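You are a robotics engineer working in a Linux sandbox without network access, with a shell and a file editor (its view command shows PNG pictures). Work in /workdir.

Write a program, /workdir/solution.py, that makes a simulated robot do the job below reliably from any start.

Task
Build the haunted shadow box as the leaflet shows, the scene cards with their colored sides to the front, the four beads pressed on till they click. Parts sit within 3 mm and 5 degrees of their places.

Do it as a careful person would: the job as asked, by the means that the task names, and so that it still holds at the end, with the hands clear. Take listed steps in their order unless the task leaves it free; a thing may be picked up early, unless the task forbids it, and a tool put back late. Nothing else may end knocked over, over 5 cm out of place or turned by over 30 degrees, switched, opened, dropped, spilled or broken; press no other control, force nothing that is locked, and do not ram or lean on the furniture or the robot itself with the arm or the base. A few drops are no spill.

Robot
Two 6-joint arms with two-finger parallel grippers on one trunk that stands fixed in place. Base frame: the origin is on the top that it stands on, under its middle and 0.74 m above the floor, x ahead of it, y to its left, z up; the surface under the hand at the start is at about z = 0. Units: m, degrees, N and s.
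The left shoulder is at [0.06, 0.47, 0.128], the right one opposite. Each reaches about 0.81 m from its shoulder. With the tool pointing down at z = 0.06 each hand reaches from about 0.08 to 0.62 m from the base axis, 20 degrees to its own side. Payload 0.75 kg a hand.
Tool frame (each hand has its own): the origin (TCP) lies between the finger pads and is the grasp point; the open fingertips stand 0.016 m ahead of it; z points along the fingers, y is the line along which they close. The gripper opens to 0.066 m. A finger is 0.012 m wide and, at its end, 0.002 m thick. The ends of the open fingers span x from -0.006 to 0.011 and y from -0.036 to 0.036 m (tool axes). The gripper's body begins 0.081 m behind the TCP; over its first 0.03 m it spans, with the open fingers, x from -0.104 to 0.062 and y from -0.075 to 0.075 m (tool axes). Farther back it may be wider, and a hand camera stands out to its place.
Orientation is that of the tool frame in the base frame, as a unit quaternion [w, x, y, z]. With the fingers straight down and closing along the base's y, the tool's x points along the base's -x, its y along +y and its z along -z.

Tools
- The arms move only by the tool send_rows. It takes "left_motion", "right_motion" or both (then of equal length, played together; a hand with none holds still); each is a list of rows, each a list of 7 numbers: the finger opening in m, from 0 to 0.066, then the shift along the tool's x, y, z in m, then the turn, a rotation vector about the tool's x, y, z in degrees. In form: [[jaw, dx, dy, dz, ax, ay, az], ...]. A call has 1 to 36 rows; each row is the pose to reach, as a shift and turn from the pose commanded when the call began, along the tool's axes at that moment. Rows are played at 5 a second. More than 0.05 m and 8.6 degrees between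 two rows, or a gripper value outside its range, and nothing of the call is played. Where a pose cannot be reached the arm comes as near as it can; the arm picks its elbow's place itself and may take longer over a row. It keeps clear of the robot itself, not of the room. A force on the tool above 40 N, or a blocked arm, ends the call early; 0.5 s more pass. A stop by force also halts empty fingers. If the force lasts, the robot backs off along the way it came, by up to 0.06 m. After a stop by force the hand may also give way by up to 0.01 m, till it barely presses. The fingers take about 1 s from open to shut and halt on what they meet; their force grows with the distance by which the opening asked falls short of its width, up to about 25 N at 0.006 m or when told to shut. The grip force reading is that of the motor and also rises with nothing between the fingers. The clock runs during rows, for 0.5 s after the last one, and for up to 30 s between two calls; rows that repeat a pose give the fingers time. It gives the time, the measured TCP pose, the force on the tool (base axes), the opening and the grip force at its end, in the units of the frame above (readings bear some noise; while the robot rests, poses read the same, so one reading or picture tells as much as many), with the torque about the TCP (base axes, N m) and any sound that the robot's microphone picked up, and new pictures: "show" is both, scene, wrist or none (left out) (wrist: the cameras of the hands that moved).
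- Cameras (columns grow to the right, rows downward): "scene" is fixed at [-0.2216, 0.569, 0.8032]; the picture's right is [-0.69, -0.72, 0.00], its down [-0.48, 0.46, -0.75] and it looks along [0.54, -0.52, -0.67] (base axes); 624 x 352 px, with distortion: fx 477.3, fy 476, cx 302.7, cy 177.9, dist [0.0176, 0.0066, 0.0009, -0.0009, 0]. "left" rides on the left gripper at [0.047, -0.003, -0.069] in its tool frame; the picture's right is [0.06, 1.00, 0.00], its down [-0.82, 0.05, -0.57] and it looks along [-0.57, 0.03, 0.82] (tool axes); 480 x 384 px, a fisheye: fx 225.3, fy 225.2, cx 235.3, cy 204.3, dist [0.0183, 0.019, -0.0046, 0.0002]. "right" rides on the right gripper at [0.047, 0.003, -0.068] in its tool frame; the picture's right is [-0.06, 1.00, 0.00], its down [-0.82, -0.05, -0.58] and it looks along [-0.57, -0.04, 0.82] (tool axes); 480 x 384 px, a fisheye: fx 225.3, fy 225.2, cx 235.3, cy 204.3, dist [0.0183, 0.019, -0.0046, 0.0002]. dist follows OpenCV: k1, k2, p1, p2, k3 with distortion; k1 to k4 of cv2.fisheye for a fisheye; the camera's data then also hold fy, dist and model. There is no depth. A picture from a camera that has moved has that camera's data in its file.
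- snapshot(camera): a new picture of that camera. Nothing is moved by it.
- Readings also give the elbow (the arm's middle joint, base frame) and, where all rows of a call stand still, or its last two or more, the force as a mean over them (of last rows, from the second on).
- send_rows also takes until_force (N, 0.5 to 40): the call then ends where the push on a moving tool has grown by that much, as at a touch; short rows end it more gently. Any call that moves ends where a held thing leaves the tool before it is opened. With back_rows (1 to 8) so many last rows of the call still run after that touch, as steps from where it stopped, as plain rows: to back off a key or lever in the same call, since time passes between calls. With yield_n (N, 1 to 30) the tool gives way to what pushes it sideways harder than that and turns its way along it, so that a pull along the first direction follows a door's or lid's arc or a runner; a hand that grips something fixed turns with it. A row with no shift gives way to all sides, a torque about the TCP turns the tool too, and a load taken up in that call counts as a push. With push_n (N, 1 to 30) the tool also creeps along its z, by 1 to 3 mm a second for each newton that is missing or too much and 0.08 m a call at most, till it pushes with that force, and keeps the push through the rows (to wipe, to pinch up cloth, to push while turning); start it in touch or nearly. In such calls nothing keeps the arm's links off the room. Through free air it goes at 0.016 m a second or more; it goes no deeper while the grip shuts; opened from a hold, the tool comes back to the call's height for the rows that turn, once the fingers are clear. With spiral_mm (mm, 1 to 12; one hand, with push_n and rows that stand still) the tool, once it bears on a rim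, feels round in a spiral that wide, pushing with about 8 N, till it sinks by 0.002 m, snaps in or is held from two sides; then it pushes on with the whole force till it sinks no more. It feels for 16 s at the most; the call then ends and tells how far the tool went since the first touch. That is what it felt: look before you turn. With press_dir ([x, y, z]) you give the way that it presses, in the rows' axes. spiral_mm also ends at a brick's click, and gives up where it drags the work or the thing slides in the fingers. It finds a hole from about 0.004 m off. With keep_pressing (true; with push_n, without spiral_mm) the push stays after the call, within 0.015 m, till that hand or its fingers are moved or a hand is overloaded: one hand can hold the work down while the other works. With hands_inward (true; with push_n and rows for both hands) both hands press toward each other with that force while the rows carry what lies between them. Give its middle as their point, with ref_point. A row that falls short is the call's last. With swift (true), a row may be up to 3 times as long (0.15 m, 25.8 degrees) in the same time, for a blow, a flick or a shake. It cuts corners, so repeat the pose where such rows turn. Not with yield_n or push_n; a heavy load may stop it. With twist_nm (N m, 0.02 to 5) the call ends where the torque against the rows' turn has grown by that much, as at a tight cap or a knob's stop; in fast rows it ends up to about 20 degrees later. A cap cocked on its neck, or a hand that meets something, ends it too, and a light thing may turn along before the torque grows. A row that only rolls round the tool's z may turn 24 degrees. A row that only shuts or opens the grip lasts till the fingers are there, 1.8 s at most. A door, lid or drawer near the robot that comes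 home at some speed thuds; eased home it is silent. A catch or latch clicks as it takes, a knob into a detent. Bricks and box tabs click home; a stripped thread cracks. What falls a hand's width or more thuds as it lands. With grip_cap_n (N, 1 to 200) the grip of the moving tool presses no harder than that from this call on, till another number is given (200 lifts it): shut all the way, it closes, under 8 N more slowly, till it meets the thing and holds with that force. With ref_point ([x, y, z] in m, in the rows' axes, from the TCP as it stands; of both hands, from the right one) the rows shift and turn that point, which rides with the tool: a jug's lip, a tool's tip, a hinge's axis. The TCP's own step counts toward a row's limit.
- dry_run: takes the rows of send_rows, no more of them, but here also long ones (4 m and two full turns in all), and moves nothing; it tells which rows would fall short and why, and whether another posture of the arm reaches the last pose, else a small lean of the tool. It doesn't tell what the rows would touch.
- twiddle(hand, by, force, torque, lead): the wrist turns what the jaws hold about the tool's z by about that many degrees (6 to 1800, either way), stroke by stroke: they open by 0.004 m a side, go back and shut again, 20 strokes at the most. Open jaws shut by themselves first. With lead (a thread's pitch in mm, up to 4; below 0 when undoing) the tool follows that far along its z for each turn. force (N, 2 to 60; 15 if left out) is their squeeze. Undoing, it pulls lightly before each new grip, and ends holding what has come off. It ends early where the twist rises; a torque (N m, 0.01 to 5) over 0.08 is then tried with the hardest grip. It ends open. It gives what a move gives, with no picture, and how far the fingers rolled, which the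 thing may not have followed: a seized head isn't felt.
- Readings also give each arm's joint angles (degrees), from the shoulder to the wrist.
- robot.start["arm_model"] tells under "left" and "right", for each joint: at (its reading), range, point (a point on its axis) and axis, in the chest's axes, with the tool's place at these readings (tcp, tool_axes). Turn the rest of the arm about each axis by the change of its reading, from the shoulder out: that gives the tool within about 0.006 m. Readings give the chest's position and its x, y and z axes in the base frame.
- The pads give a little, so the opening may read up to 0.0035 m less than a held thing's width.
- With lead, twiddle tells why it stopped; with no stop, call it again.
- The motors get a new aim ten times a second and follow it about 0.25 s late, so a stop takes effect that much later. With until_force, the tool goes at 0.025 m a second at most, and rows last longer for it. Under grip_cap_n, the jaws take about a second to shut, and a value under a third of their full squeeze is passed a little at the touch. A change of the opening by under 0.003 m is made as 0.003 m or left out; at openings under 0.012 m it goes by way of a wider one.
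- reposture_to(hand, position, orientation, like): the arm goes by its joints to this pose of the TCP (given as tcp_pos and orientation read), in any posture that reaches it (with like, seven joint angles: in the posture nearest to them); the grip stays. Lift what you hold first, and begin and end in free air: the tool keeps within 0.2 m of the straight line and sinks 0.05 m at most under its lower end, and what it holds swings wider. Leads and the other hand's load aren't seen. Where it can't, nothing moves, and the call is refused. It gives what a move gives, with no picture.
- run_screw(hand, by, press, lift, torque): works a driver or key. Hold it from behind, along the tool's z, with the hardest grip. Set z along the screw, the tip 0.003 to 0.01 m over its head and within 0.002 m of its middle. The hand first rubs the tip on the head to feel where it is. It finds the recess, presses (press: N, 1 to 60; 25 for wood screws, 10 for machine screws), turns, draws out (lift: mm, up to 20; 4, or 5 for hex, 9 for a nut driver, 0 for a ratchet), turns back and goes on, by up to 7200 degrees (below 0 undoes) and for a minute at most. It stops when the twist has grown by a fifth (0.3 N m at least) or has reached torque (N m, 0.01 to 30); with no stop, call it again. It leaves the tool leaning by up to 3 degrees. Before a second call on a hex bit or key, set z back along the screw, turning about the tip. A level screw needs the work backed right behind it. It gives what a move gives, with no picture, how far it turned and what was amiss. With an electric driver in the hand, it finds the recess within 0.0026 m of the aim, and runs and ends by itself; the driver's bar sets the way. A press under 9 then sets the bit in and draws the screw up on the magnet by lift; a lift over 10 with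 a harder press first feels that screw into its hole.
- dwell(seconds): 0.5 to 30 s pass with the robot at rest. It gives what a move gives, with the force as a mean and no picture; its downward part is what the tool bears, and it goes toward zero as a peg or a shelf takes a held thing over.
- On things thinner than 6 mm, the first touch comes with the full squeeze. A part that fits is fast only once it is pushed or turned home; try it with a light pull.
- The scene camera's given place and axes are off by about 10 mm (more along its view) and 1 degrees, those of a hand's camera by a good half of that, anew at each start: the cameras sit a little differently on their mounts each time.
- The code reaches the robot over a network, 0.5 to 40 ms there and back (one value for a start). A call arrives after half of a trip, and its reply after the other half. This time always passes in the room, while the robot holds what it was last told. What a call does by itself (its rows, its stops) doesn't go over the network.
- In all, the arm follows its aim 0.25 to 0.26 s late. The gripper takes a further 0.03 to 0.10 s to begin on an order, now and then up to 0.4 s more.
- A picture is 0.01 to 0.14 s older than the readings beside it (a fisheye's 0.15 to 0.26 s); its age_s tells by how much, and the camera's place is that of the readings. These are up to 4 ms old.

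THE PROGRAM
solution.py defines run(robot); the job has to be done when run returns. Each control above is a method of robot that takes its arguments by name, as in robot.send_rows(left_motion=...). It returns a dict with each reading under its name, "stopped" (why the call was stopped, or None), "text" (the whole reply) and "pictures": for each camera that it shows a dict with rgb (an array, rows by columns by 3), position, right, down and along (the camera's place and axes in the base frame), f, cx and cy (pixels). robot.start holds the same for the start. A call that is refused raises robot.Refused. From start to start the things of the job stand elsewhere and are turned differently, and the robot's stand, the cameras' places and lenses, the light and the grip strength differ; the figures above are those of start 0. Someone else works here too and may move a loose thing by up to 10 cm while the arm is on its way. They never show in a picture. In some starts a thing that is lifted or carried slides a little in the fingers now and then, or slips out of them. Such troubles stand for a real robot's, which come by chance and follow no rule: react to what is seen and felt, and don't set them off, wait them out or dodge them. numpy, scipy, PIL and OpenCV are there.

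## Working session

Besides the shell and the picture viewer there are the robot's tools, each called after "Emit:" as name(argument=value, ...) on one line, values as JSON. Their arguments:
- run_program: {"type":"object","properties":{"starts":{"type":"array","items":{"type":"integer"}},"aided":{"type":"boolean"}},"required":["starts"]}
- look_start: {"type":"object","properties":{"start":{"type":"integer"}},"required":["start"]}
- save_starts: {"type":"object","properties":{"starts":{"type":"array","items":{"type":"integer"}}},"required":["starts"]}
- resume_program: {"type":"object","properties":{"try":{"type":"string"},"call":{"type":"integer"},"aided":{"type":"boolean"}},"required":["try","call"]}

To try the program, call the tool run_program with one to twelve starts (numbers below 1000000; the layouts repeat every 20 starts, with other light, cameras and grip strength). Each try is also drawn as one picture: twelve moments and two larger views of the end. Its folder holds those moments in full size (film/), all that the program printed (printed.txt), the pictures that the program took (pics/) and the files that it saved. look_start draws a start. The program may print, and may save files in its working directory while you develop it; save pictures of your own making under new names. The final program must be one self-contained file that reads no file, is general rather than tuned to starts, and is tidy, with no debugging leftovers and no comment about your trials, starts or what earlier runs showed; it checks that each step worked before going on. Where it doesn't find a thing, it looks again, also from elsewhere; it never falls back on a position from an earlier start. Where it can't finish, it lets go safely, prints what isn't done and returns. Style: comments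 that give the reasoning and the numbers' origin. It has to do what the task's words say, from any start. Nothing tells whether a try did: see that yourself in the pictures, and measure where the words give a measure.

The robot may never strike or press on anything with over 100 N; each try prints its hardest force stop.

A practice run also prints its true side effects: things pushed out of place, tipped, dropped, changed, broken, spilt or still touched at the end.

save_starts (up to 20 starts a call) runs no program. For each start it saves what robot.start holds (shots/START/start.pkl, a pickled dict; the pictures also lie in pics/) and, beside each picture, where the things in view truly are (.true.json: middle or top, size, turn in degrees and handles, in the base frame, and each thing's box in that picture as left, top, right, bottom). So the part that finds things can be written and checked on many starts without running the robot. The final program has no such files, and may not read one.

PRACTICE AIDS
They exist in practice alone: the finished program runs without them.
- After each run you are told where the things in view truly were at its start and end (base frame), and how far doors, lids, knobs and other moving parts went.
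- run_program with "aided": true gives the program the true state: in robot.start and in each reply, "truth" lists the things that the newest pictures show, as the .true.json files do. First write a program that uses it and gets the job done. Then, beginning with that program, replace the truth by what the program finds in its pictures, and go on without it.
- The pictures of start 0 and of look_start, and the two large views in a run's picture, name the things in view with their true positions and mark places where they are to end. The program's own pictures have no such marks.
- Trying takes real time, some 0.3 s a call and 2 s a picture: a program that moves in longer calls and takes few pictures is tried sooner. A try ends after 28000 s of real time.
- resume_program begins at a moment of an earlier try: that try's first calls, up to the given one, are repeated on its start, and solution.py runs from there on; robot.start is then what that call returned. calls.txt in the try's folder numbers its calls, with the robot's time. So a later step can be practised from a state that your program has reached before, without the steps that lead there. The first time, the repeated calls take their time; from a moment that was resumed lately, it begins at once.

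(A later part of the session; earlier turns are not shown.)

```bash
cd /workdir/runs; grep -v '^       ' 010_start0/dbg.txt | cut -c1-220 ; tail -5 010_start3/dbg.txt
```

```text
  [11] t=8.2 left rows 2 at [387.8 468.5 247.1] err [-3.65 -0.2  -2.86] rot 0.39 F [-1.6 -0.8 -2. ] jaw 65.9 
  [12] t=10.7 left rows 9 at [339.7 231.1 269.4] err [-0.28  1.08 -0.56] rot 0.45 F [-3.6  2.7 -3. ] jaw 65.9 
  [13] fit pics [4] rack:0.76/29 wall:1.00/64 wall:0.95/148 blue card:1.00/44 purple card:0.88/58 black card:0.87/77 white card:0.60/50
locate rack True
  [14] t=12.7 right rows 3 at [ 329.3 -299.7  261.4] err [-0.67  0.29  1.36] rot 0.14 F [0.5 0.6 0.9] jaw 65.9 
  [15] fit pics [5] tray:0.60/42 candle:0.89/32 candle:0.97/32 roof:0.91/151 bead:0.38/3 bead:0.58/14 bat:1.00/23 ghost:1.00/22 pumpkin:1.00/18 cat:1.00/15
locate tray True
  [16] t=16.3 right rows 11 at [ 329.  -299.8  161.3] err [-0.99  0.19  1.28] rot 0.18 F [0.1 1.5 1.6] jaw 65.9 
  [17] fit pics [6] tray:0.57/36 candle:0.94/33 candle:0.94/33 roof:0.81/131 bead:0.75/18 bead:0.75/18 bead:0.67/4 ghost:0.85/17 pumpkin:1.00/15 cat:0.91/20
locate tray True
  [18] t=18.9 right rows 8 at [ 320.4 -121.7  218.1] err [ 0.44 -1.7  -1.9 ] rot 0.61 F [-2.4 -5.6 -2.5] jaw 65.9 
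  [19] fit pics [7] base:0.95/235
locate base True
  [20] t=23.7 right rows 19 at [ 249.1 -200.7  179.7] err [-0.95 -0.68 -0.32] rot 0.01 F [2.7 4.3 1.8] jaw 65.9 
  [21] fit pics [8] base:0.97/147
locate base True
  [21] fit pics [8] tray:0.96/25 candle:0.69/24 candle:0.77/27 roof:0.94/142 bead:0.79/19 bead:0.92/11 bat:0.75/27 ghost:0.80/28 pumpkin:0.97/29 cat:0.94/29
locate tray True
  [22] t=26.4 right rows 8 at [ 200.  -327.2  250.5] err [0.02 2.85 0.53] rot 0.33 F [0.8 2.4 1.6] jaw 65.9 
  [23] t=30.0 left rows 14 at [321.2 199.7 222.1] err [ 1.18 -0.34  2.1 ] rot 0.57 F [ 1.5 -1.3  3.3] jaw 65.9 
  [24] fit pics [9] rack:0.88/28 wall:1.00/17 blue card:0.95/42 purple card:0.68/43 black card:0.84/52 green card:0.92/58 white card:0.35/30
locate rack True
  [25] t=32.7 left rows 9 at [320.2  30.7 227.7] err [ 0.21  0.68 -2.32] rot 0.32 F [-2.5  5.7 -2. ] jaw 65.9 
  [26] fit pics [10] base:0.98/265
locate base True
  [27] t=36.5 left rows 14 at [251.  119.6 197.7] err [ 0.95 -0.37 -2.25] rot 0.15 F [ 2.2 -4.2  1.2] jaw 65.9 
  [28] fit pics [11] base:0.94/235
locate base True
  [28] fit pics [11] rack:1.00/38 blue card:0.93/13 purple card:0.86/30 black card:0.68/15 green card:0.95/37 white card:0.73/27
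locate rack True
[-0.87  0.56 -0.93  3.71 -0.28  6.41 -2.92  0.87 -0.91  0.23 -0.35 -0.    0.07 -0.02 -0.73  0.2  -0.08  0.02  0.56 -0.98  2.57 -1.15  0.43] [[ 0.01  0.   -0.22  0.  ]
 [-0.12  1.36  0.02 -0.89]
 [ 0.14  1.7  -0.06 -0.56]
 [-0.01  2.93 -0.09  0.  ]
 [-0.06  3.38 -0.16  0.  ]
 [ 0.03  0.   -0.33  0.  ]]
[ 0.31  0.99 -0.6  -1.47 -0.6  -3.17 -1.57  0.24 -0.27 -0.31 -0.59  0.   -0.12  0.48 -0.59  0.   -0.33 -0.01  0.95 -0.95  0.33  1.09 -0.09] [[ 0.01  0.   -0.22  0.  ]
 [ 0.01  1.36 -0.04 -0.91]
 [-0.02  1.24 -0.07 -0.56]
 [ 0.    3.01 -0.07  0.  ]
 [ 0.09  3.26 -0.11  0.  ]
 [ 0.05  0.   -0.35  0.  ]]
base [273.6   -9.8    0.     0.     0.     0.32]
rack [325.57 232.65  -0.     0.     0.     0.25]
tray [ 330.23 -316.43    0.      0.      0.      8.  ]
  [29] t=39.7 left rows 11 at [217.5  92.2 324.1] err [ 1.83 -0.88  0.1 ] rot 0.42 F [ 2.  -2.7  2.6] jaw 65.9 
  [30] t=42.4 right rows 10 at [230.5 -60.8 296.9] err [ 0.47 -0.85 -3.08] rot 0.5 F [-3.  -7.  -4.9] jaw 65.9 
  [31] t=46.4 right rows 16 at [230.2 -59.1 301.4] err [0.18 0.94 1.42] rot 0.59 F [1.7 4.4 3.8] jaw 65.9 
  [33] t=49.0 right rows 9 at [229.4 -59.7 298.5] err [-0.57  0.28 -1.49] rot 0.34 F [-2.7 -6.2 -4.8] jaw 65.9 
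  [35] t=51.5 right rows 9 at [229.5 -60.2 301.3] err [-0.5  -0.16  1.33] rot 0.12 F [-1.1 -1.7 -1.3] jaw 65.9 
  [37] t=54.1 right rows 9 at [229.9 -59.7 297.2] err [-0.06  0.33 -2.78] rot 0.65 F [-2.8 -3.3 -3.2] jaw 65.9 
  [39] t=56.7 right rows 9 at [231.3 -59.  300.4] err [1.31 0.96 0.41] rot 0.49 F [3.3 7.8 5.6] jaw 65.9 
  [41] t=59.3 right rows 9 at [231.2 -61.6 298.6] err [ 1.17 -1.64 -1.35] rot 0.49 F [ 0.  -1.7 -3.2] jaw 65.9 
  [43] t=61.9 right rows 9 at [230.4 -59.5 300.8] err [0.45 0.48 0.77] rot 0.41 F [1.3 4.2 1.5] jaw 65.9 
  [45] t=68.9 right rows 31 at [231.3 -59.5 329.7] err [ 1.27  0.54 -0.27] rot 0.29 F [3.1 3.5 1.8] jaw 65.9 
  [47] t=72.9 right rows 16 at [229.9 -60.  329.6] err [-0.14 -0.02 -0.45] rot 0.22 F [-0.2 -0.4 -1. ] jaw 65.9 
  [49] t=77.3 right rows 18 at [ 251.2 -250.1  249.4] err [ 1.23 -0.11 -0.59] rot 0.27 F [2.  0.8 1.9] jaw 65.9 
  [50] t=81.6 left rows 18 at [300.  249.6 249.8] err [ 0.01 -0.35 -0.23] rot 0.35 F [-3.1  1.6 -2.3] jaw 65.9 
  [51] t=82.8 right rows 2 at [ 200.6 -251.1  276.9] err [ 0.61 -1.15 -3.08] rot 0.32 F [ 0.5 -0.5 -2.7] jaw 65.9 
  [52] t=84.5 left rows 5 at [265.8 331.3 196.9] err [ 2.64 -1.09  0.85] rot 0.32 F [ 2.8 -2.9  2.6] jaw 65.9 
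  [53] fit pics [21] rack:0.59/38 wall:1.00/56 wall:1.00/66 blue card:0.98/55 purple card:0.76/22 black card:0.85/34 green card:0.88/64 white card:0.48/16
True
  [53] fit pics [21] rack:0.59/38 wall:1.00/56 wall:1.00/66 blue card:1.00/56 purple card:0.72/21 black card:0.85/34 green card:0.88/65 white card:0.48/16
  [54] t=86.0 left rows 2 at [264.8 336.6 162.6] err [2.07 0.58 1.58] rot 0.42 F [ 0.7 -0.7  2.2] jaw 29.9 
  [55] t=86.9 left rows 1 at [264.7 336.2 161.7] err [1.95 0.18 0.66] rot 0.41 F [ 2.6 -1.6  1.4] jaw 29.9 
  [56] t=87.9 left rows 1 at [263.2 337.3 161.5] err [0.49 1.31 0.44] rot 0.23 F [ 1.8 -0.1  0.6] jaw 29.9 
  [57] t=88.8 left rows 1 at [262.9 337.1 161.5] err [0.2  1.11 0.43] rot 0.3 F [1. 0. 1.] jaw 29.9 
  [58] t=89.7 left rows 1 at [262.8 336.4 161.5] err [0.03 0.34 0.47] rot 0.24 F [ 2.3 -1.   0. ] jaw 29.9 
  [59] t=91.5 left rows 5 at [263.8 335.5 126.9] err [ 1.09 -0.53  0.83] rot 0.35 F [ 0.9 -1.6  2.2] jaw 29.9 
  [60] t=92.4 left rows 1 at [263.2 335.8 126.5] err [ 0.41 -0.23  0.52] rot 0.17 F [0.7 0.3 2.9] jaw 29.9 
  [61] t=93.4 left rows 1 at [263.1 335.9 126.4] err [ 0.31 -0.12  0.42] rot 0.21 F [ 1.  -0.2  1.1] jaw 29.9 
grip wall 13.299999999999999 25.2
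  [63] t=96.4 left rows 5 at [260.6 337.  147.8] err [-1.74  0.99 -2.5 ] rot 0.4 F [-1.   0.4 -3.5] jaw 13.3 contact
  [65] t=98.4 left rows 6 at [259.7 338.2 284.1] err [-2.66  2.19 -1.19] rot 0.25 F [-2.6  2.  -3.8] jaw 13.3 
  [66] t=101.0 left rows 9 at [219.2 109.8 288.8] err [-0.78 -0.2  -1.16] rot 0.47 F [-2.3  5.5 -5.1] jaw 13.3 
  [67] send_rows: stopped in row 15 (right hand): the force on the tool passed its limit at 44 N (the readings are from after the stop) (hand on the other arm); the commanded pose is now the measured one | right joints a
  [67] t=104.4 right rows 14 at [239.5  52.1 206. ] err [ 38.02 -25.7   13.62] rot 10.48 F [1.4 6.3 1.2] jaw 65.9 
  [69] t=106.8 right rows 8 at [194.2  97.4 201.4] err [ 5.21 -6.08 16.81] rot 1.53 F [  1.  -13.6  -1.4] jaw 64.8 
  [71] t=109.4 right rows 9 at [197.1  83.2 189. ] err [-1.97 -1.82 18.58] rot 1.85 F [-0.3  6.7 -1.8] jaw 65.9 
  [74] t=113.4 right rows 16 at [ 201.2 -253.9  289.6] err [ 1.18 -3.88  9.58] rot 1.53 F [-1.6 -1.6 -3.7] jaw 65.9 
  [75] t=117.2 left rows 15 at [270.7 361.3 158.7] err [ 8.32 25.26 17.36] rot 3.16 F [-0.1 -1.1  1.5] jaw 13.3 
  [76] t=119.1 left rows 6 at [272.1 365.7 156.2] err [ 9.7  29.72 14.86] rot 3.68 F [1.3 1.5 1.4] jaw 13.3 
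  [77] t=121.0 left rows 6 at [270.2 364.  156.6] err [ 7.78 27.95 15.24] rot 3.72 F [0.5 0.  1.1] jaw 13.3 
  [78] t=123.0 left rows 6 at [270.9 362.7 155. ] err [ 8.49 26.72 13.7 ] rot 3.64 F [ 1.4 -0.5  2.5] jaw 13.3 
  [79] t=124.9 left rows 6 at [271.5 363.7 155.6] err [ 9.07 27.73 14.25] rot 3.79 F [ 1.3 -0.1  1.3] jaw 13.3 
  [80] t=126.9 left rows 6 at [271.6 363.6 155.4] err [ 9.25 27.59 14.06] rot 3.72 F [-0.1 -0.8  1. ] jaw 13.3 
  [81] t=130.0 left rows 12 at [270.  365.3 140.1] err [ 7.61 29.33 14.81] rot 3.72 F [0.1 1.7 6.8] jaw 13.3 contact
  [83] t=133.1 left rows 6 at [269.8 363.  177.9] err [ 7.43 27.02 12.61] rot 3.55 F [-0.7  1.3 -3.4] jaw 30.2 
  [84] t=134.8 left rows 5 at [267.9 361.3 298.3] err [ 5.49 25.32 13.03] rot 3.6 F [-3.6  2.5 -3.4] jaw 30.2 
  [85] t=138.8 left rows 16 at [246.3 225.4 195.9] err [12.36 24.73  9.91] rot 3.08 F [-1.7  2.2 -1.1] jaw 65.9 
  [86] fit pics [27] rack:0.93/37 wall:0.95/94 blue card:1.00/44 purple card:0.96/66 black card:0.97/30 green card:0.76/42 white card:0.74/25
True
  [86] fit pics [27] rack:0.93/37 wall:0.95/93 blue card:1.00/44 purple card:0.96/66 black card:0.97/30 green card:0.84/38 white card:0.76/26
  [87] t=140.1 left rows 2 at [246.2 226.  163.1] err [13.41 25.46 12.14] rot 3.55 F [1.6 0.9 2.3] jaw 16.2 
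  [88] t=142.1 left rows 6 at [245.9 223.9 161.2] err [13.1  23.31 10.2 ] rot 3.65 F [-0.9  2.2 -0.2] jaw 16.2 
  [89] t=143.8 left rows 5 at [246.1 223.8 161.1] err [13.29 23.23 10.08] rot 3.13 F [-1.4  2.4 -0.4] jaw 16.2 
  [90] t=145.6 left rows 5 at [247.4 223.9 161.3] err [14.58 23.34 10.31] rot 3.55 F [-0.5  2.9 -1.1] jaw 16.2 
  [91] t=147.3 left rows 5 at [247.2 222.9 162.2] err [14.36 22.29 11.15] rot 3.46 F [-0.4  1.3  0.2] jaw 16.2 
  [92] t=149.1 left rows 5 at [245.8 222.3 162. ] err [12.98 21.7  10.97] rot 2.86 F [-0.9  2.  -0.4] jaw 16.2 
  [93] t=151.2 left rows 7 at [245.5 225.1 125. ] err [12.68 24.53  8.99] rot 3.66 F [ 1.3 -0.4  1.7] jaw 16.2 
  [94] t=152.9 left rows 5 at [246.2 224.2 122.8] err [13.44 23.63  6.76] rot 3.07 F [-2.4  2.9 -1.3] jaw 16.2 
  [95] t=154.7 left rows 5 at [246.1 224.8 124.7] err [13.28 24.17  8.65] rot 3.45 F [-2.5  3.2 -1.5] jaw 16.2 
  [96] t=156.4 left rows 5 at [247.  222.9 125.2] err [14.23 22.32  9.17] rot 2.95 F [-2.1  1.9 -1.4] jaw 16.2 
  [97] t=158.2 left rows 5 at [246.7 222.5 127.2] err [13.94 21.96 11.23] rot 3.52 F [-1.   2.1 -0.2] jaw 16.2 
  [98] t=159.9 left rows 5 at [245.1 221.2 125.3] err [12.27 20.59  9.3 ] rot 2.7 F [-1.2  2.9  0.1] jaw 16.2 
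grip green card 0.0 18.6
  [100] t=162.8 left rows 5 at [256.8 243.3 162. ] err [12.06 22.72 12.23] rot 2.94 F [-0.1 -0.2 -4.3] jaw 0.0 contact
  [102] t=164.8 left rows 6 at [254.8 237.9 293.7] err [10.06 17.33  8.94] rot 2.92 F [-2.6  3.5 -3.6] jaw 0.0 
  [103] t=166.8 left rows 6 at [230.2 127.6 293.4] err [10.19 17.56  3.44] rot 2.56 F [-2.6  5.3 -3.6] jaw 0.0 
  [104] t=170.2 right rows 13 at [197.9  74.  195.1] err [-5.26 -4.15 12.45] rot 1.22 F [ 0.3 -6.  -0.7] jaw 65.9 
  [106] t=172.9 right rows 10 at [187.5 101.9 186.4] err [-3.19 -1.95 11.51] rot 1.09 F [ 1.  -7.5 -1.3] jaw 65.9 
  [108] t=175.3 right rows 8 at [198.   84.  178.1] err [-2.74 -1.36 17.32] rot 1.66 F [ 0.   5.6 -1.3] jaw 65.9 
  [111] t=179.3 right rows 16 at [ 201.5 -252.5  288.1] err [ 1.46 -2.53  8.1 ] rot 1.57 F [-1.9 -2.4 -2.9] jaw 65.9 
  [112] t=182.3 left rows 11 at [256.3 240.9 148.6] err [11.54 20.3   7.87] rot 2.8 F [ 0.5 -0.7  3.1] jaw 0.0 
  [113] t=184.0 left rows 5 at [256.6 240.  149.6] err [11.81 19.44  8.81] rot 3.2 F [-0.7  1.5 -1.4] jaw 0.0 
  [114] t=185.8 left rows 5 at [257.  240.6 149.1] err [12.21 19.97  8.39] rot 2.83 F [-2.   2.5 -1.1] jaw 0.0 
  [115] t=187.5 left rows 5 at [257.2 239.7 150. ] err [12.49 19.06  9.3 ] rot 3.25 F [-1.5  2.3 -0.1] jaw 0.0 
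  [116] t=189.3 left rows 5 at [257.9 240.7 150.2] err [13.18 20.11  9.49] rot 2.72 F [-2.   2.8 -1.8] jaw 0.0 
  [117] t=191.0 left rows 5 at [256.2 240.3 149.2] err [11.41 19.7   8.43] rot 3.32 F [-2.4  2.5 -1.6] jaw 0.0 
  [118] t=193.8 left rows 10 at [256.6 241.3 132.2] err [11.9  20.72  7.48] rot 3.06 F [ 0.9 -0.8  1.4] jaw 0.0 contact
  [120] t=196.8 left rows 6 at [255.4 240.1 175.3] err [10.69 19.53 10.57] rot 3.14 F [-2.7  3.2 -1.4] jaw 15.8 
  [121] t=198.6 left rows 5 at [253.3 236.3 290.5] err [ 8.52 15.72  5.73] rot 2.18 F [-2.6  2.9 -3.2] jaw 15.8 
  [122] t=202.3 left rows 15 at [206.7 262.5 290.8] err [ 6.72 12.5  10.8 ] rot 2.37 F [ 3.6 -2.5  2.7] jaw 15.8 
  [123] t=206.5 right rows 17 at [ 273.6 -220.5  127.2] err [1.79 0.82 8.21] rot 1.55 F [-0.8  1.2  2. ] jaw 65.9 
  [124] fit pics [33] tray:0.64/23 roof:0.96/123 bead:0.62/15 bead:0.54/13 pumpkin:1.00/20 cat:1.00/11
True
  [124] fit pics [33] tray:0.64/23 roof:0.97/124 bead:0.79/19 bead:0.58/14 pumpkin:0.93/37 cat:1.00/11
  [125] t=207.8 right rows 2 at [ 273.4 -221.4   92.9] err [2.45 0.39 8.93] rot 1.48 F [ 0.9 -0.1  2. ] jaw 16.6 
  [126] t=209.0 right rows 2 at [ 272.8 -221.8   92. ] err [ 1.85 -0.02  8.05] rot 1.52 F [1.2 1.4 2. ] jaw 16.6 
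  [127] t=210.1 right rows 2 at [ 272.2 -220.8   90.7] err [1.23 0.99 6.71] rot 1.48 F [0.2 0.3 2.4] jaw 16.6 
  [128] t=211.1 right rows 1 at [ 272.  -220.9   90.5] err [1.03 0.89 6.51] rot 1.48 F [1.9 1.  2.1] jaw 16.6 
  [129] t=212.0 right rows 1 at [ 271.9 -221.    90.3] err [0.93 0.78 6.32] rot 1.48 F [1.2 0.3 1.8] jaw 16.6 
  [130] t=212.9 right rows 1 at [ 272.1 -221.9   89. ] err [ 1.14 -0.09  5.01] rot 0.93 F [0.8 0.  1.2] jaw 16.6 
  [131] t=214.9 right rows 6 at [ 272.1 -219.3   54.8] err [1.16 2.47 5.79] rot 1.32 F [-0.1  0.9  1.8] jaw 16.6 
  [132] t=215.8 right rows 1 at [ 271.5 -219.8   54.1] err [0.57 1.95 5.07] rot 1.06 F [-0.1 -0.2  2.3] jaw 16.6 
  [133] t=216.8 right rows 1 at [ 271.4 -219.9   53.9] err [0.47 1.85 4.87] rot 1.06 F [ 0.9 -0.1  0.9] jaw 16.6 
  [134] t=217.7 right rows 1 at [ 271.2 -219.9   53.8] err [0.27 1.85 4.77] rot 1.03 F [ 0.8 -0.2  0.8] jaw 16.6 
  [135] t=218.7 right rows 1 at [ 270.5 -220.1   53.4] err [-0.43  1.64  4.37] rot 1.0 F [0.5 0.3 2.5] jaw 16.6 
  [136] t=219.6 right rows 1 at [ 270.4 -220.1   53.2] err [-0.53  1.64  4.16] rot 0.97 F [-0.1  0.4  1.4] jaw 16.6 
grip pumpkin 3.2 24.5
  [138] t=222.7 right rows 5 at [ 270.  -219.9   83.3] err [-0.32  0.39  5.3 ] rot 0.88 F [-0.7 -0.5 -3.5] jaw 3.2 contact
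  [140] t=224.8 right rows 7 at [ 271.6 -222.9  254.8] err [ 1.27 -2.58  1.79] rot 0.85 F [-1.9 -3.3 -3.8] jaw 3.2 
  [141] t=227.2 right rows 8 at [227.7 -38.6 244.5] err [-2.29  1.38  4.45] rot 0.42 F [-3.  -6.6 -3. ] jaw 3.2 
  [142] send_rows: stopped in row 15 (right hand): the force on the tool passed its limit at 40 N (the readings are from after the stop) (hand on the other arm); the commanded pose is now the measured one | left joints a
  [142] t=230.6 left rows 14 at [239.6  41.2 241.6] err [32.88 46.08 21.84] rot 10.24 F [-0.4 -0.6  0.2] jaw 15.8 
  [144] send_rows: stopped in row 5 (left hand): the force on the tool passed its limit at 48 N (the readings are from after the stop) (hand on the other arm); the commanded pose is now the measured one | left joints all
  [144] t=232.0 left rows 8 at [263.3  34.2 253.3] err [68.8  68.54 42.06] rot 22.16 F [0.1 0.1 1.4] jaw 15.8 
  [146] t=234.4 left rows 8 at [192.5 -19.5 192.7] err [-12.1   -5.92  -3.24] rot 3.11 F [-0.1 -0.7  1.8] jaw 15.8 
  [149] t=238.4 left rows 16 at [198.4 241.7 279.6] err [-1.64 -8.25 -0.35] rot 2.6 F [-1.2  2.9 -3.8] jaw 15.8 
  [150] t=242.2 right rows 15 at [ 283.  -239.8   85.9] err [ 12.65 -19.51  16.94] rot 1.22 F [ 1.4 -0.1  2.8] jaw 3.2 
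  [151] t=243.9 right rows 5 at [ 284.1 -241.7   84.3] err [ 13.77 -21.46  15.34] rot 1.18 F [ 2.  -0.3  2.4] jaw 3.2 
  [152] t=245.7 right rows 5 at [ 283.8 -241.8   82.8] err [ 13.47 -21.57  13.82] rot 1.26 F [ 0.4 -0.6  1.8] jaw 3.2 
  [153] t=247.4 right rows 5 at [ 283.  -241.3   82.9] err [ 12.67 -21.06  13.9 ] rot 1.38 F [ 0.1 -0.5  1.3] jaw 3.2 
  [154] t=249.2 right rows 5 at [ 283.4 -242.1   81.4] err [ 13.07 -21.8   12.4 ] rot 1.31 F [ 0.  -1.   1.1] jaw 3.2 
  [155] t=250.9 right rows 5 at [ 283.  -241.4   81.1] err [ 12.66 -21.1   12.06] rot 1.34 F [-1.4 -2.2  0.4] jaw 3.2 
  [156] t=253.8 right rows 11 at [ 283.7 -239.6   66.7] err [ 13.42 -19.29  13.71] rot 1.21 F [-0.9 -1.8  6.2] jaw 3.2 contact
  [158] t=256.7 right rows 5 at [ 282.6 -240.   107.8] err [ 12.28 -19.77  14.8 ] rot 1.07 F [-0.2 -0.6 -2.4] jaw 16.6 
  [159] t=258.7 right rows 6 at [ 285.4 -235.6  264.5] err [ 15.14 -15.28  11.47] rot 1.02 F [-2.7 -4.3 -3.1] jaw 16.6 
  [160] t=262.4 right rows 15 at [ 243.4 -316.4  125.9] err [ 13.16 -19.05  15.88] rot 0.76 F [3.  2.6 0.1] jaw 65.5 
  [161] fit pics [39] tray:1.00/27 candle:1.00/12 candle:0.82/28 roof:0.91/135 bead:0.83/20 bead:0.86/12 bead:0.62/15 bead:0.77/17 ghost:0.82/31 pumpkin:0.19/3 cat:0.78/28
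True
  [161] fit pics [39] tray:1.00/27 candle:1.00/12 candle:0.82/28 roof:0.93/137 bead:0.83/20 bead:0.86/12 bead:0.62/15 bead:0.73/16 ghost:0.79/30 pumpkin:0.19/3 cat:0.78/28
  [162] t=263.8 right rows 2 at [ 240.2 -317.2   90.3] err [ 12.03 -19.31  15.27] rot 1.14 F [ 0.8 -1.   1.5] jaw 29.5 
  [163] t=265.5 right rows 5 at [ 241.1 -316.9   88.1] err [ 12.93 -19.    13.14] rot 1.37 F [ 1.3 -0.6  1.7] jaw 29.5 
  [164] t=267.2 right rows 5 at [ 240.7 -319.1   88.6] err [ 12.53 -21.21  13.55] rot 1.01 F [ 1.  -0.4  2. ] jaw 29.5 
  [165] t=269.0 right rows 5 at [ 239.8 -317.9   87.3] err [ 11.63 -19.96  12.31] rot 1.19 F [0.5 0.2 1.6] jaw 29.5 
  [166] t=270.7 right rows 5 at [ 240.9 -317.7   87.8] err [ 12.72 -19.79  12.8 ] rot 1.04 F [ 0.9 -0.1  1.8] jaw 29.5 
  [167] t=272.5 right rows 5 at [ 239.1 -316.9   88.5] err [ 10.93 -19.05  13.5 ] rot 1.27 F [ 0.8 -0.5  2. ] jaw 29.5 
  [168] t=274.6 right rows 7 at [ 240.4 -318.4   54.1] err [ 12.24 -20.49  14.08] rot 1.05 F [ 1.  -0.9  5.8] jaw 29.5 
  [169] t=276.4 right rows 5 at [ 239.3 -319.    52.7] err [ 11.16 -21.06  12.67] rot 1.43 F [1.2 0.6 1.8] jaw 29.5 
  [170] t=278.1 right rows 5 at [ 238.4 -318.4   52.7] err [ 10.25 -20.47  12.66] rot 1.43 F [1.8 0.  1.9] jaw 29.5 
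  [171] t=279.9 right rows 5 at [ 237.8 -318.2   50.9] err [  9.62 -20.29  10.94] rot 1.02 F [2.5 0.8 2.4] jaw 29.5 
  [172] t=281.6 right rows 5 at [ 237.4 -319.8   50.6] err [  9.26 -21.93  10.62] rot 1.49 F [-0.5 -2.3 -0.2] jaw 29.5 
  [173] t=283.4 right rows 5 at [ 237.2 -319.6   51.4] err [  9.07 -21.7   11.44] rot 1.56 F [ 0.  -0.7  1.1] jaw 29.5 
grip bead 0.0 19.4
  [175] t=286.4 right rows 5 at [ 250.  -337.1   89.1] err [ 12.06 -18.44  12.88] rot 0.97 F [-0.4 -0.6 -3.2] jaw 0.0 contact
  [177] t=288.6 right rows 7 at [ 249.2 -331.8  261.1] err [ 11.35 -13.13   9.86] rot 1.02 F [-2.1 -1.7 -2.7] jaw 0.0 
  [178] t=291.6 right rows 11 at [234.5 -53.4 245.2] err [  4.5  -13.39   5.21] rot 1.25 F [-2.3 -7.  -4. ] jaw 0.0 
  [179] t=294.9 left rows 13 at [189.4  -7.8 223.8] err [-13.22  -8.89   2.  ] rot 2.85 F [-1.3  4.2 -0.7] jaw 15.8 
  [181] t=297.7 left rows 10 at [176.5 -35.  212.3] err [-13.99  -6.66  -0.95] rot 2.94 F [ 0.5  6.8 -1.5] jaw 15.8 
  [183] t=300.1 left rows 8 at [188.9 -11.5 199.1] err [-11.72  -3.93   1.14] rot 2.76 F [-0.5 -6.2 -1.9] jaw 15.8 
  [186] t=304.1 left rows 16 at [199.3 243.9 278.2] err [-0.69 -6.13 -1.8 ] rot 2.4 F [-2.3  2.3 -3.5] jaw 15.8 
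  [187] t=308.4 right rows 17 at [ 246.3 -336.2   78.7] err [  8.39 -17.53  11.43] rot 0.94 F [-0.4  0.4  1.1] jaw 0.0 
  [188] t=310.1 right rows 5 at [ 247.7 -338.3   77.5] err [  9.81 -19.59  10.32] rot 1.36 F [0.9 0.1 0.7] jaw 0.0 
  [189] t=311.9 right rows 5 at [ 247.3 -336.9   77.6] err [  9.39 -18.19  10.4 ] rot 1.12 F [ 1.7 -0.8  2.2] jaw 0.0 
  [190] t=313.6 right rows 5 at [ 247.6 -338.6   78. ] err [  9.7  -19.94  10.72] rot 1.26 F [ 1.1 -1.   0.9] jaw 0.0 
  [191] t=315.4 right rows 5 at [ 245.3 -337.9   77.7] err [  7.42 -19.21  10.49] rot 1.79 F [ 1.2 -1.1  1.5] jaw 0.0 
  [192] t=317.1 right rows 5 at [ 246.7 -337.    75.9] err [  8.81 -18.29   8.65] rot 1.79 F [ 0.1 -0.5  1.3] jaw 0.0 
  [193] t=319.9 right rows 10 at [ 247.7 -338.2   61.2] err [  9.83 -19.53   9.93] rot 1.59 F [0.5 0.  1.6] jaw 0.0 contact
  [195] t=322.9 right rows 5 at [ 246.7 -336.8  102.5] err [  8.77 -18.16  11.23] rot 1.25 F [ 0.8 -0.3 -2.3] jaw 29.9 
  [196] t=324.9 right rows 6 at [ 248.6 -331.1  257.3] err [ 10.67 -12.41   6.06] rot 1.24 F [-2.3 -2.6 -3.7] jaw 29.9 
  [197] t=327.2 right rows 8 at [ 381.1 -424.1  125. ] err [ 12.29 -12.74   8.03] rot 0.71 F [-3.6  0.1 -1.3] jaw 65.9 
  [198] fit pics [45] tray:0.96/22 candle:0.75/15 candle:0.75/27 roof:0.91/135 bat:0.98/41 ghost:0.73/24 pumpkin:0.20/1 cat:0.86/12
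True
  [198] fit pics [45] tray:0.96/22 candle:0.80/16 candle:0.75/27 roof:0.91/135 bat:0.98/41 ghost:0.73/24 pumpkin:0.20/1 cat:0.86/12
  [199] t=328.6 right rows 2 at [ 380.1 -425.4   92.5] err [ 11.85 -13.34  10.5 ] rot 0.77 F [ 0.5 -1.   1.9] jaw 51.8 
  [200] t=330.1 right rows 4 at [ 379.1 -425.5   92. ] err [ 10.91 -13.38   9.99] rot 1.06 F [5.4 0.1 0.5] jaw 51.8 
  [201] t=331.4 right rows 3 at [ 379.3 -425.4   92.8] err [ 11.04 -13.33  10.86] rot 0.52 F [4.3 0.  0.2] jaw 51.8 
  [202] t=333.0 right rows 4 at [ 378.9 -424.8   94.1] err [ 10.65 -12.75  12.15] rot 0.9 F [ 5.5 -0.1 -0.1] jaw 51.8 
  [203] t=334.5 right rows 4 at [ 380.5 -425.6   95.5] err [ 12.24 -13.55  13.54] rot 1.09 F [ 3.5 -0.3  1.5] jaw 51.8 
  [204] t=336.3 right rows 5 at [ 380.3 -426.1   93.5] err [ 12.12 -14.04  11.56] rot 0.66 F [ 4.  -0.5 -0.2] jaw 51.8 
  [205] t=338.4 right rows 7 at [ 380.3 -426.3   62.2] err [ 12.08 -14.21  15.21] rot 0.79 F [-0.5 -2.2 16.9] jaw 51.8 
  [206] t=340.2 right rows 5 at [ 383.5 -428.8   62.5] err [ 15.27 -16.72  15.48] rot 1.68 F [ 3.  -4.  14.3] jaw 51.1 
  [207] t=341.9 right rows 5 at [ 382.  -426.9   62.4] err [ 13.75 -14.81  15.41] rot 1.46 F [ 2.1 -1.6 15.4] jaw 51.8 
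  [208] t=343.6 right rows 5 at [ 383.5 -430.6   62.7] err [ 15.28 -18.5   15.73] rot 1.57 F [ 1.9 -3.3 16.7] jaw 51.1 
  [209] t=345.4 right rows 5 at [ 384.  -431.3   62.2] err [ 15.77 -19.22  15.2 ] rot 2.08 F [ 3.1 -3.8 14.5] jaw 51.1 
  [210] t=347.1 right rows 5 at [ 382.2 -423.7   62.2] err [ 13.95 -11.58  15.18] rot 1.64 F [ 1.2 -0.2 14.9] jaw 51.8 
grip candle 7.9 25.3
  [212] t=350.4 right rows 5 at [ 392.5 -429.5   98.7] err [ 11.87 -11.66  11.59] rot 1.06 F [-1.   0.1 -3.1] jaw 7.9 contact
  [214] t=352.6 right rows 7 at [ 395.5 -427.4  270.8] err [14.82 -9.51  8.66] rot 0.92 F [-4.2 -0.9 -3.4] jaw 7.9 
  [215] t=356.4 right rows 15 at [231.2 -51.6 242.6] err [  1.19 -11.56   2.55] rot 1.37 F [-2.1 -5.6 -2.7] jaw 7.9 
  [216] t=359.7 left rows 13 at [183.  -20.7 210.5] err [-13.23  -8.94   1.75] rot 2.76 F [-0.3  5.5 -0.9] jaw 15.8 
  [218] t=362.5 left rows 10 at [170.5 -47.4 198.1] err [-13.62  -6.24  -2.16] rot 2.81 F [ 0.8  6.7 -1.5] jaw 15.8 
  [220] t=364.9 left rows 8 at [183.9 -24.9 186.5] err [-10.36  -4.45   1.59] rot 2.4 F [-0.4 -5.5 -0.9] jaw 15.8 
  [223] t=368.9 left rows 16 at [200.1 244.8 280.1] err [ 0.1  -5.19  0.05] rot 2.2 F [-2.   2.2 -3.3] jaw 15.8 
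  [224] t=373.9 right rows 21 at [ 390.  -429.    86.3] err [  9.37 -11.1    8.16] rot 0.37 F [0.9 0.1 1.7] jaw 7.9 
  [225] t=375.2 right rows 3 at [ 391.7 -430.8   89.3] err [ 11.01 -12.98  11.21] rot 0.54 F [ 5.2 -0.3 -0.2] jaw 7.9 
  [226] t=376.7 right rows 4 at [ 392.1 -428.3   89.7] err [ 11.48 -10.49  11.57] rot 1.01 F [4.3 1.  0.1] jaw 7.9 
  [227] t=378.1 right rows 3 at [ 393.1 -429.4   90. ] err [ 12.4  -11.55  11.91] rot 0.58 F [ 4.3 -0.6 -0.1] jaw 7.9 
  [228] t=379.6 right rows 4 at [ 392.3 -427.5   89.8] err [11.58 -9.67 11.68] rot 1.09 F [ 4.5 -0.3 -0.7] jaw 7.9 
  [229] t=381.0 right rows 3 at [ 391.4 -429.    89.7] err [ 10.72 -11.15  11.54] rot 0.63 F [ 4.6  0.1 -0.1] jaw 7.9 
  [230] t=383.7 right rows 10 at [ 389.5 -428.8   70.8] err [  8.8  -10.94   8.69] rot 1.13 F [0.5 0.1 2.5] jaw 7.9 contact
  [232] t=387.0 right rows 5 at [ 391.5 -428.3  113.8] err [ 10.81 -10.42  11.63] rot 0.61 F [ 0.1 -0.2 -2.3] jaw 52.6 
  [233] t=388.9 right rows 6 at [ 395.3 -426.6  266.9] err [14.61 -8.72  4.78] rot 0.72 F [-3.6 -0.6 -3.1] jaw 52.6 
calls 233 pics 51 time 388.9 cpu 7.013789522
           ~~~~~~~~~~~~^^
Refused: row 1 steps farther than a row can; nothing moved
calls 142 pics 36 time 229.1 cpu 5.576189528
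```

```bash
cd /workdir; ls -la . dev runs; wc -l dev/*.py solution.py
```

```text
.:
total 40
drwxr-xr-x  8 agent agent 4096 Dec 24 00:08 .
drwxr-xr-x 22 root  root  4096 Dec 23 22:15 ..
drwxr-xr-x  3 agent agent 4096 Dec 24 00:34 dev
drwxr-xr-x  2 agent agent 4096 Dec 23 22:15 pics
drwxr-xr-x 17 agent agent 4096 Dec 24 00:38 runs
drwxr-xr-x 22 agent agent 4096 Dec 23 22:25 shots
-rw-r--r--  1 agent agent 3544 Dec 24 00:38 solution.py
drwxr-xr-x  3 agent agent 4096 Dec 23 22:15 start0
drwxr-xr-x  2 agent agent 4096 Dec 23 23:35 v

dev:
total 124
drwxr-xr-x 3 agent agent  4096 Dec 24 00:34 .
drwxr-xr-x 8 agent agent  4096 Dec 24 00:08 ..
drwxr-xr-x 2 agent agent  4096 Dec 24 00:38 __pycache__
-rw-r--r-- 1 agent agent  1089 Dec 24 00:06 a_geom.py
-rw-r--r-- 1 agent agent  4872 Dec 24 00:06 b_shape.py
-rw-r--r-- 1 agent agent  7468 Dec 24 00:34 c_parts.py
-rw-r--r-- 1 agent agent 18969 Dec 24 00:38 d_vision.py
-rw-r--r-- 1 agent agent  4096 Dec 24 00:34 devv.py
-rw-r--r-- 1 agent agent 12108 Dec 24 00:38 e_arm.py
-rw-r--r-- 1 agent agent  7341 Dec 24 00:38 f_world.py
-rw-r--r-- 1 agent agent  3089 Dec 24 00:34 harness.py
-rw-r--r-- 1 agent agent  9277 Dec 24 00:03 lib.py
-rw-r--r-- 1 agent agent  1821 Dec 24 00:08 t_base.py
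-rw-r--r-- 1 agent agent  1797 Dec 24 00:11 t_bias.py
-rw-r--r-- 1 agent agent   333 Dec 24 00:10 t_fig.py
-rw-r--r-- 1 agent agent  1949 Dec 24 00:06 t_finger.py
-rw-r--r-- 1 agent agent  3373 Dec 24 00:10 t_rack.py
-rw-r--r-- 1 agent agent  1035 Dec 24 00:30 t_sag.py
-rw-r--r-- 1 agent agent  2100 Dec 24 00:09 t_tray.py
-rw-r--r-- 1 agent agent  1054 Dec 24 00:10 t_tray2.py

runs:
total 68
drwxr-xr-x 17 agent agent 4096 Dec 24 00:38 .
drwxr-xr-x  8 agent agent 4096 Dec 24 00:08 ..
drwxr-xr-x  3 agent agent 4096 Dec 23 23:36 002_start2
drwxr-xr-x  4 agent agent 4096 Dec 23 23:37 003_start0
drwxr-xr-x  4 agent agent 4096 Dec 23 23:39 004_start0
drwxr-xr-x  4 agent agent 4096 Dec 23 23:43 005_start0
drwxr-xr-x  4 agent agent 4096 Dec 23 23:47 006_start0
drwxr-xr-x  4 agent agent 4096 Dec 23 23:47 006_start5
drwxr-xr-x  4 agent agent 4096 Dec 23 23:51 007_start0
drwxr-xr-x  4 agent agent 4096 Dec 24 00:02 008_start0
drwxr-xr-x  4 agent agent 4096 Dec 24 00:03 008_start2
drwxr-xr-x  4 agent agent 4096 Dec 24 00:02 008_start7
drwxr-xr-x  4 agent agent 4096 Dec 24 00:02 008_start9
drwxr-xr-x  5 agent agent 4096 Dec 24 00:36 009_start0
drwxr-xr-x  5 agent agent 4096 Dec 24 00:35 009_start3
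drwxr-xr-x  5 agent agent 4096 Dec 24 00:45 010_start0
drwxr-xr-x  5 agent agent 4096 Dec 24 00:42 010_start3
   49 dev/a_geom.py
   99 dev/b_shape.py
  158 dev/c_parts.py
  361 dev/d_vision.py
   68 dev/devv.py
  230 dev/e_arm.py
  141 dev/f_world.py
   52 dev/harness.py
  156 dev/lib.py
   32 dev/t_base.py
   29 dev/t_bias.py
    7 dev/t_fig.py
   34 dev/t_finger.py
   50 dev/t_rack.py
   17 dev/t_sag.py
   37 dev/t_tray.py
   19 dev/t_tray2.py
   75 solution.py
 1614 total
```

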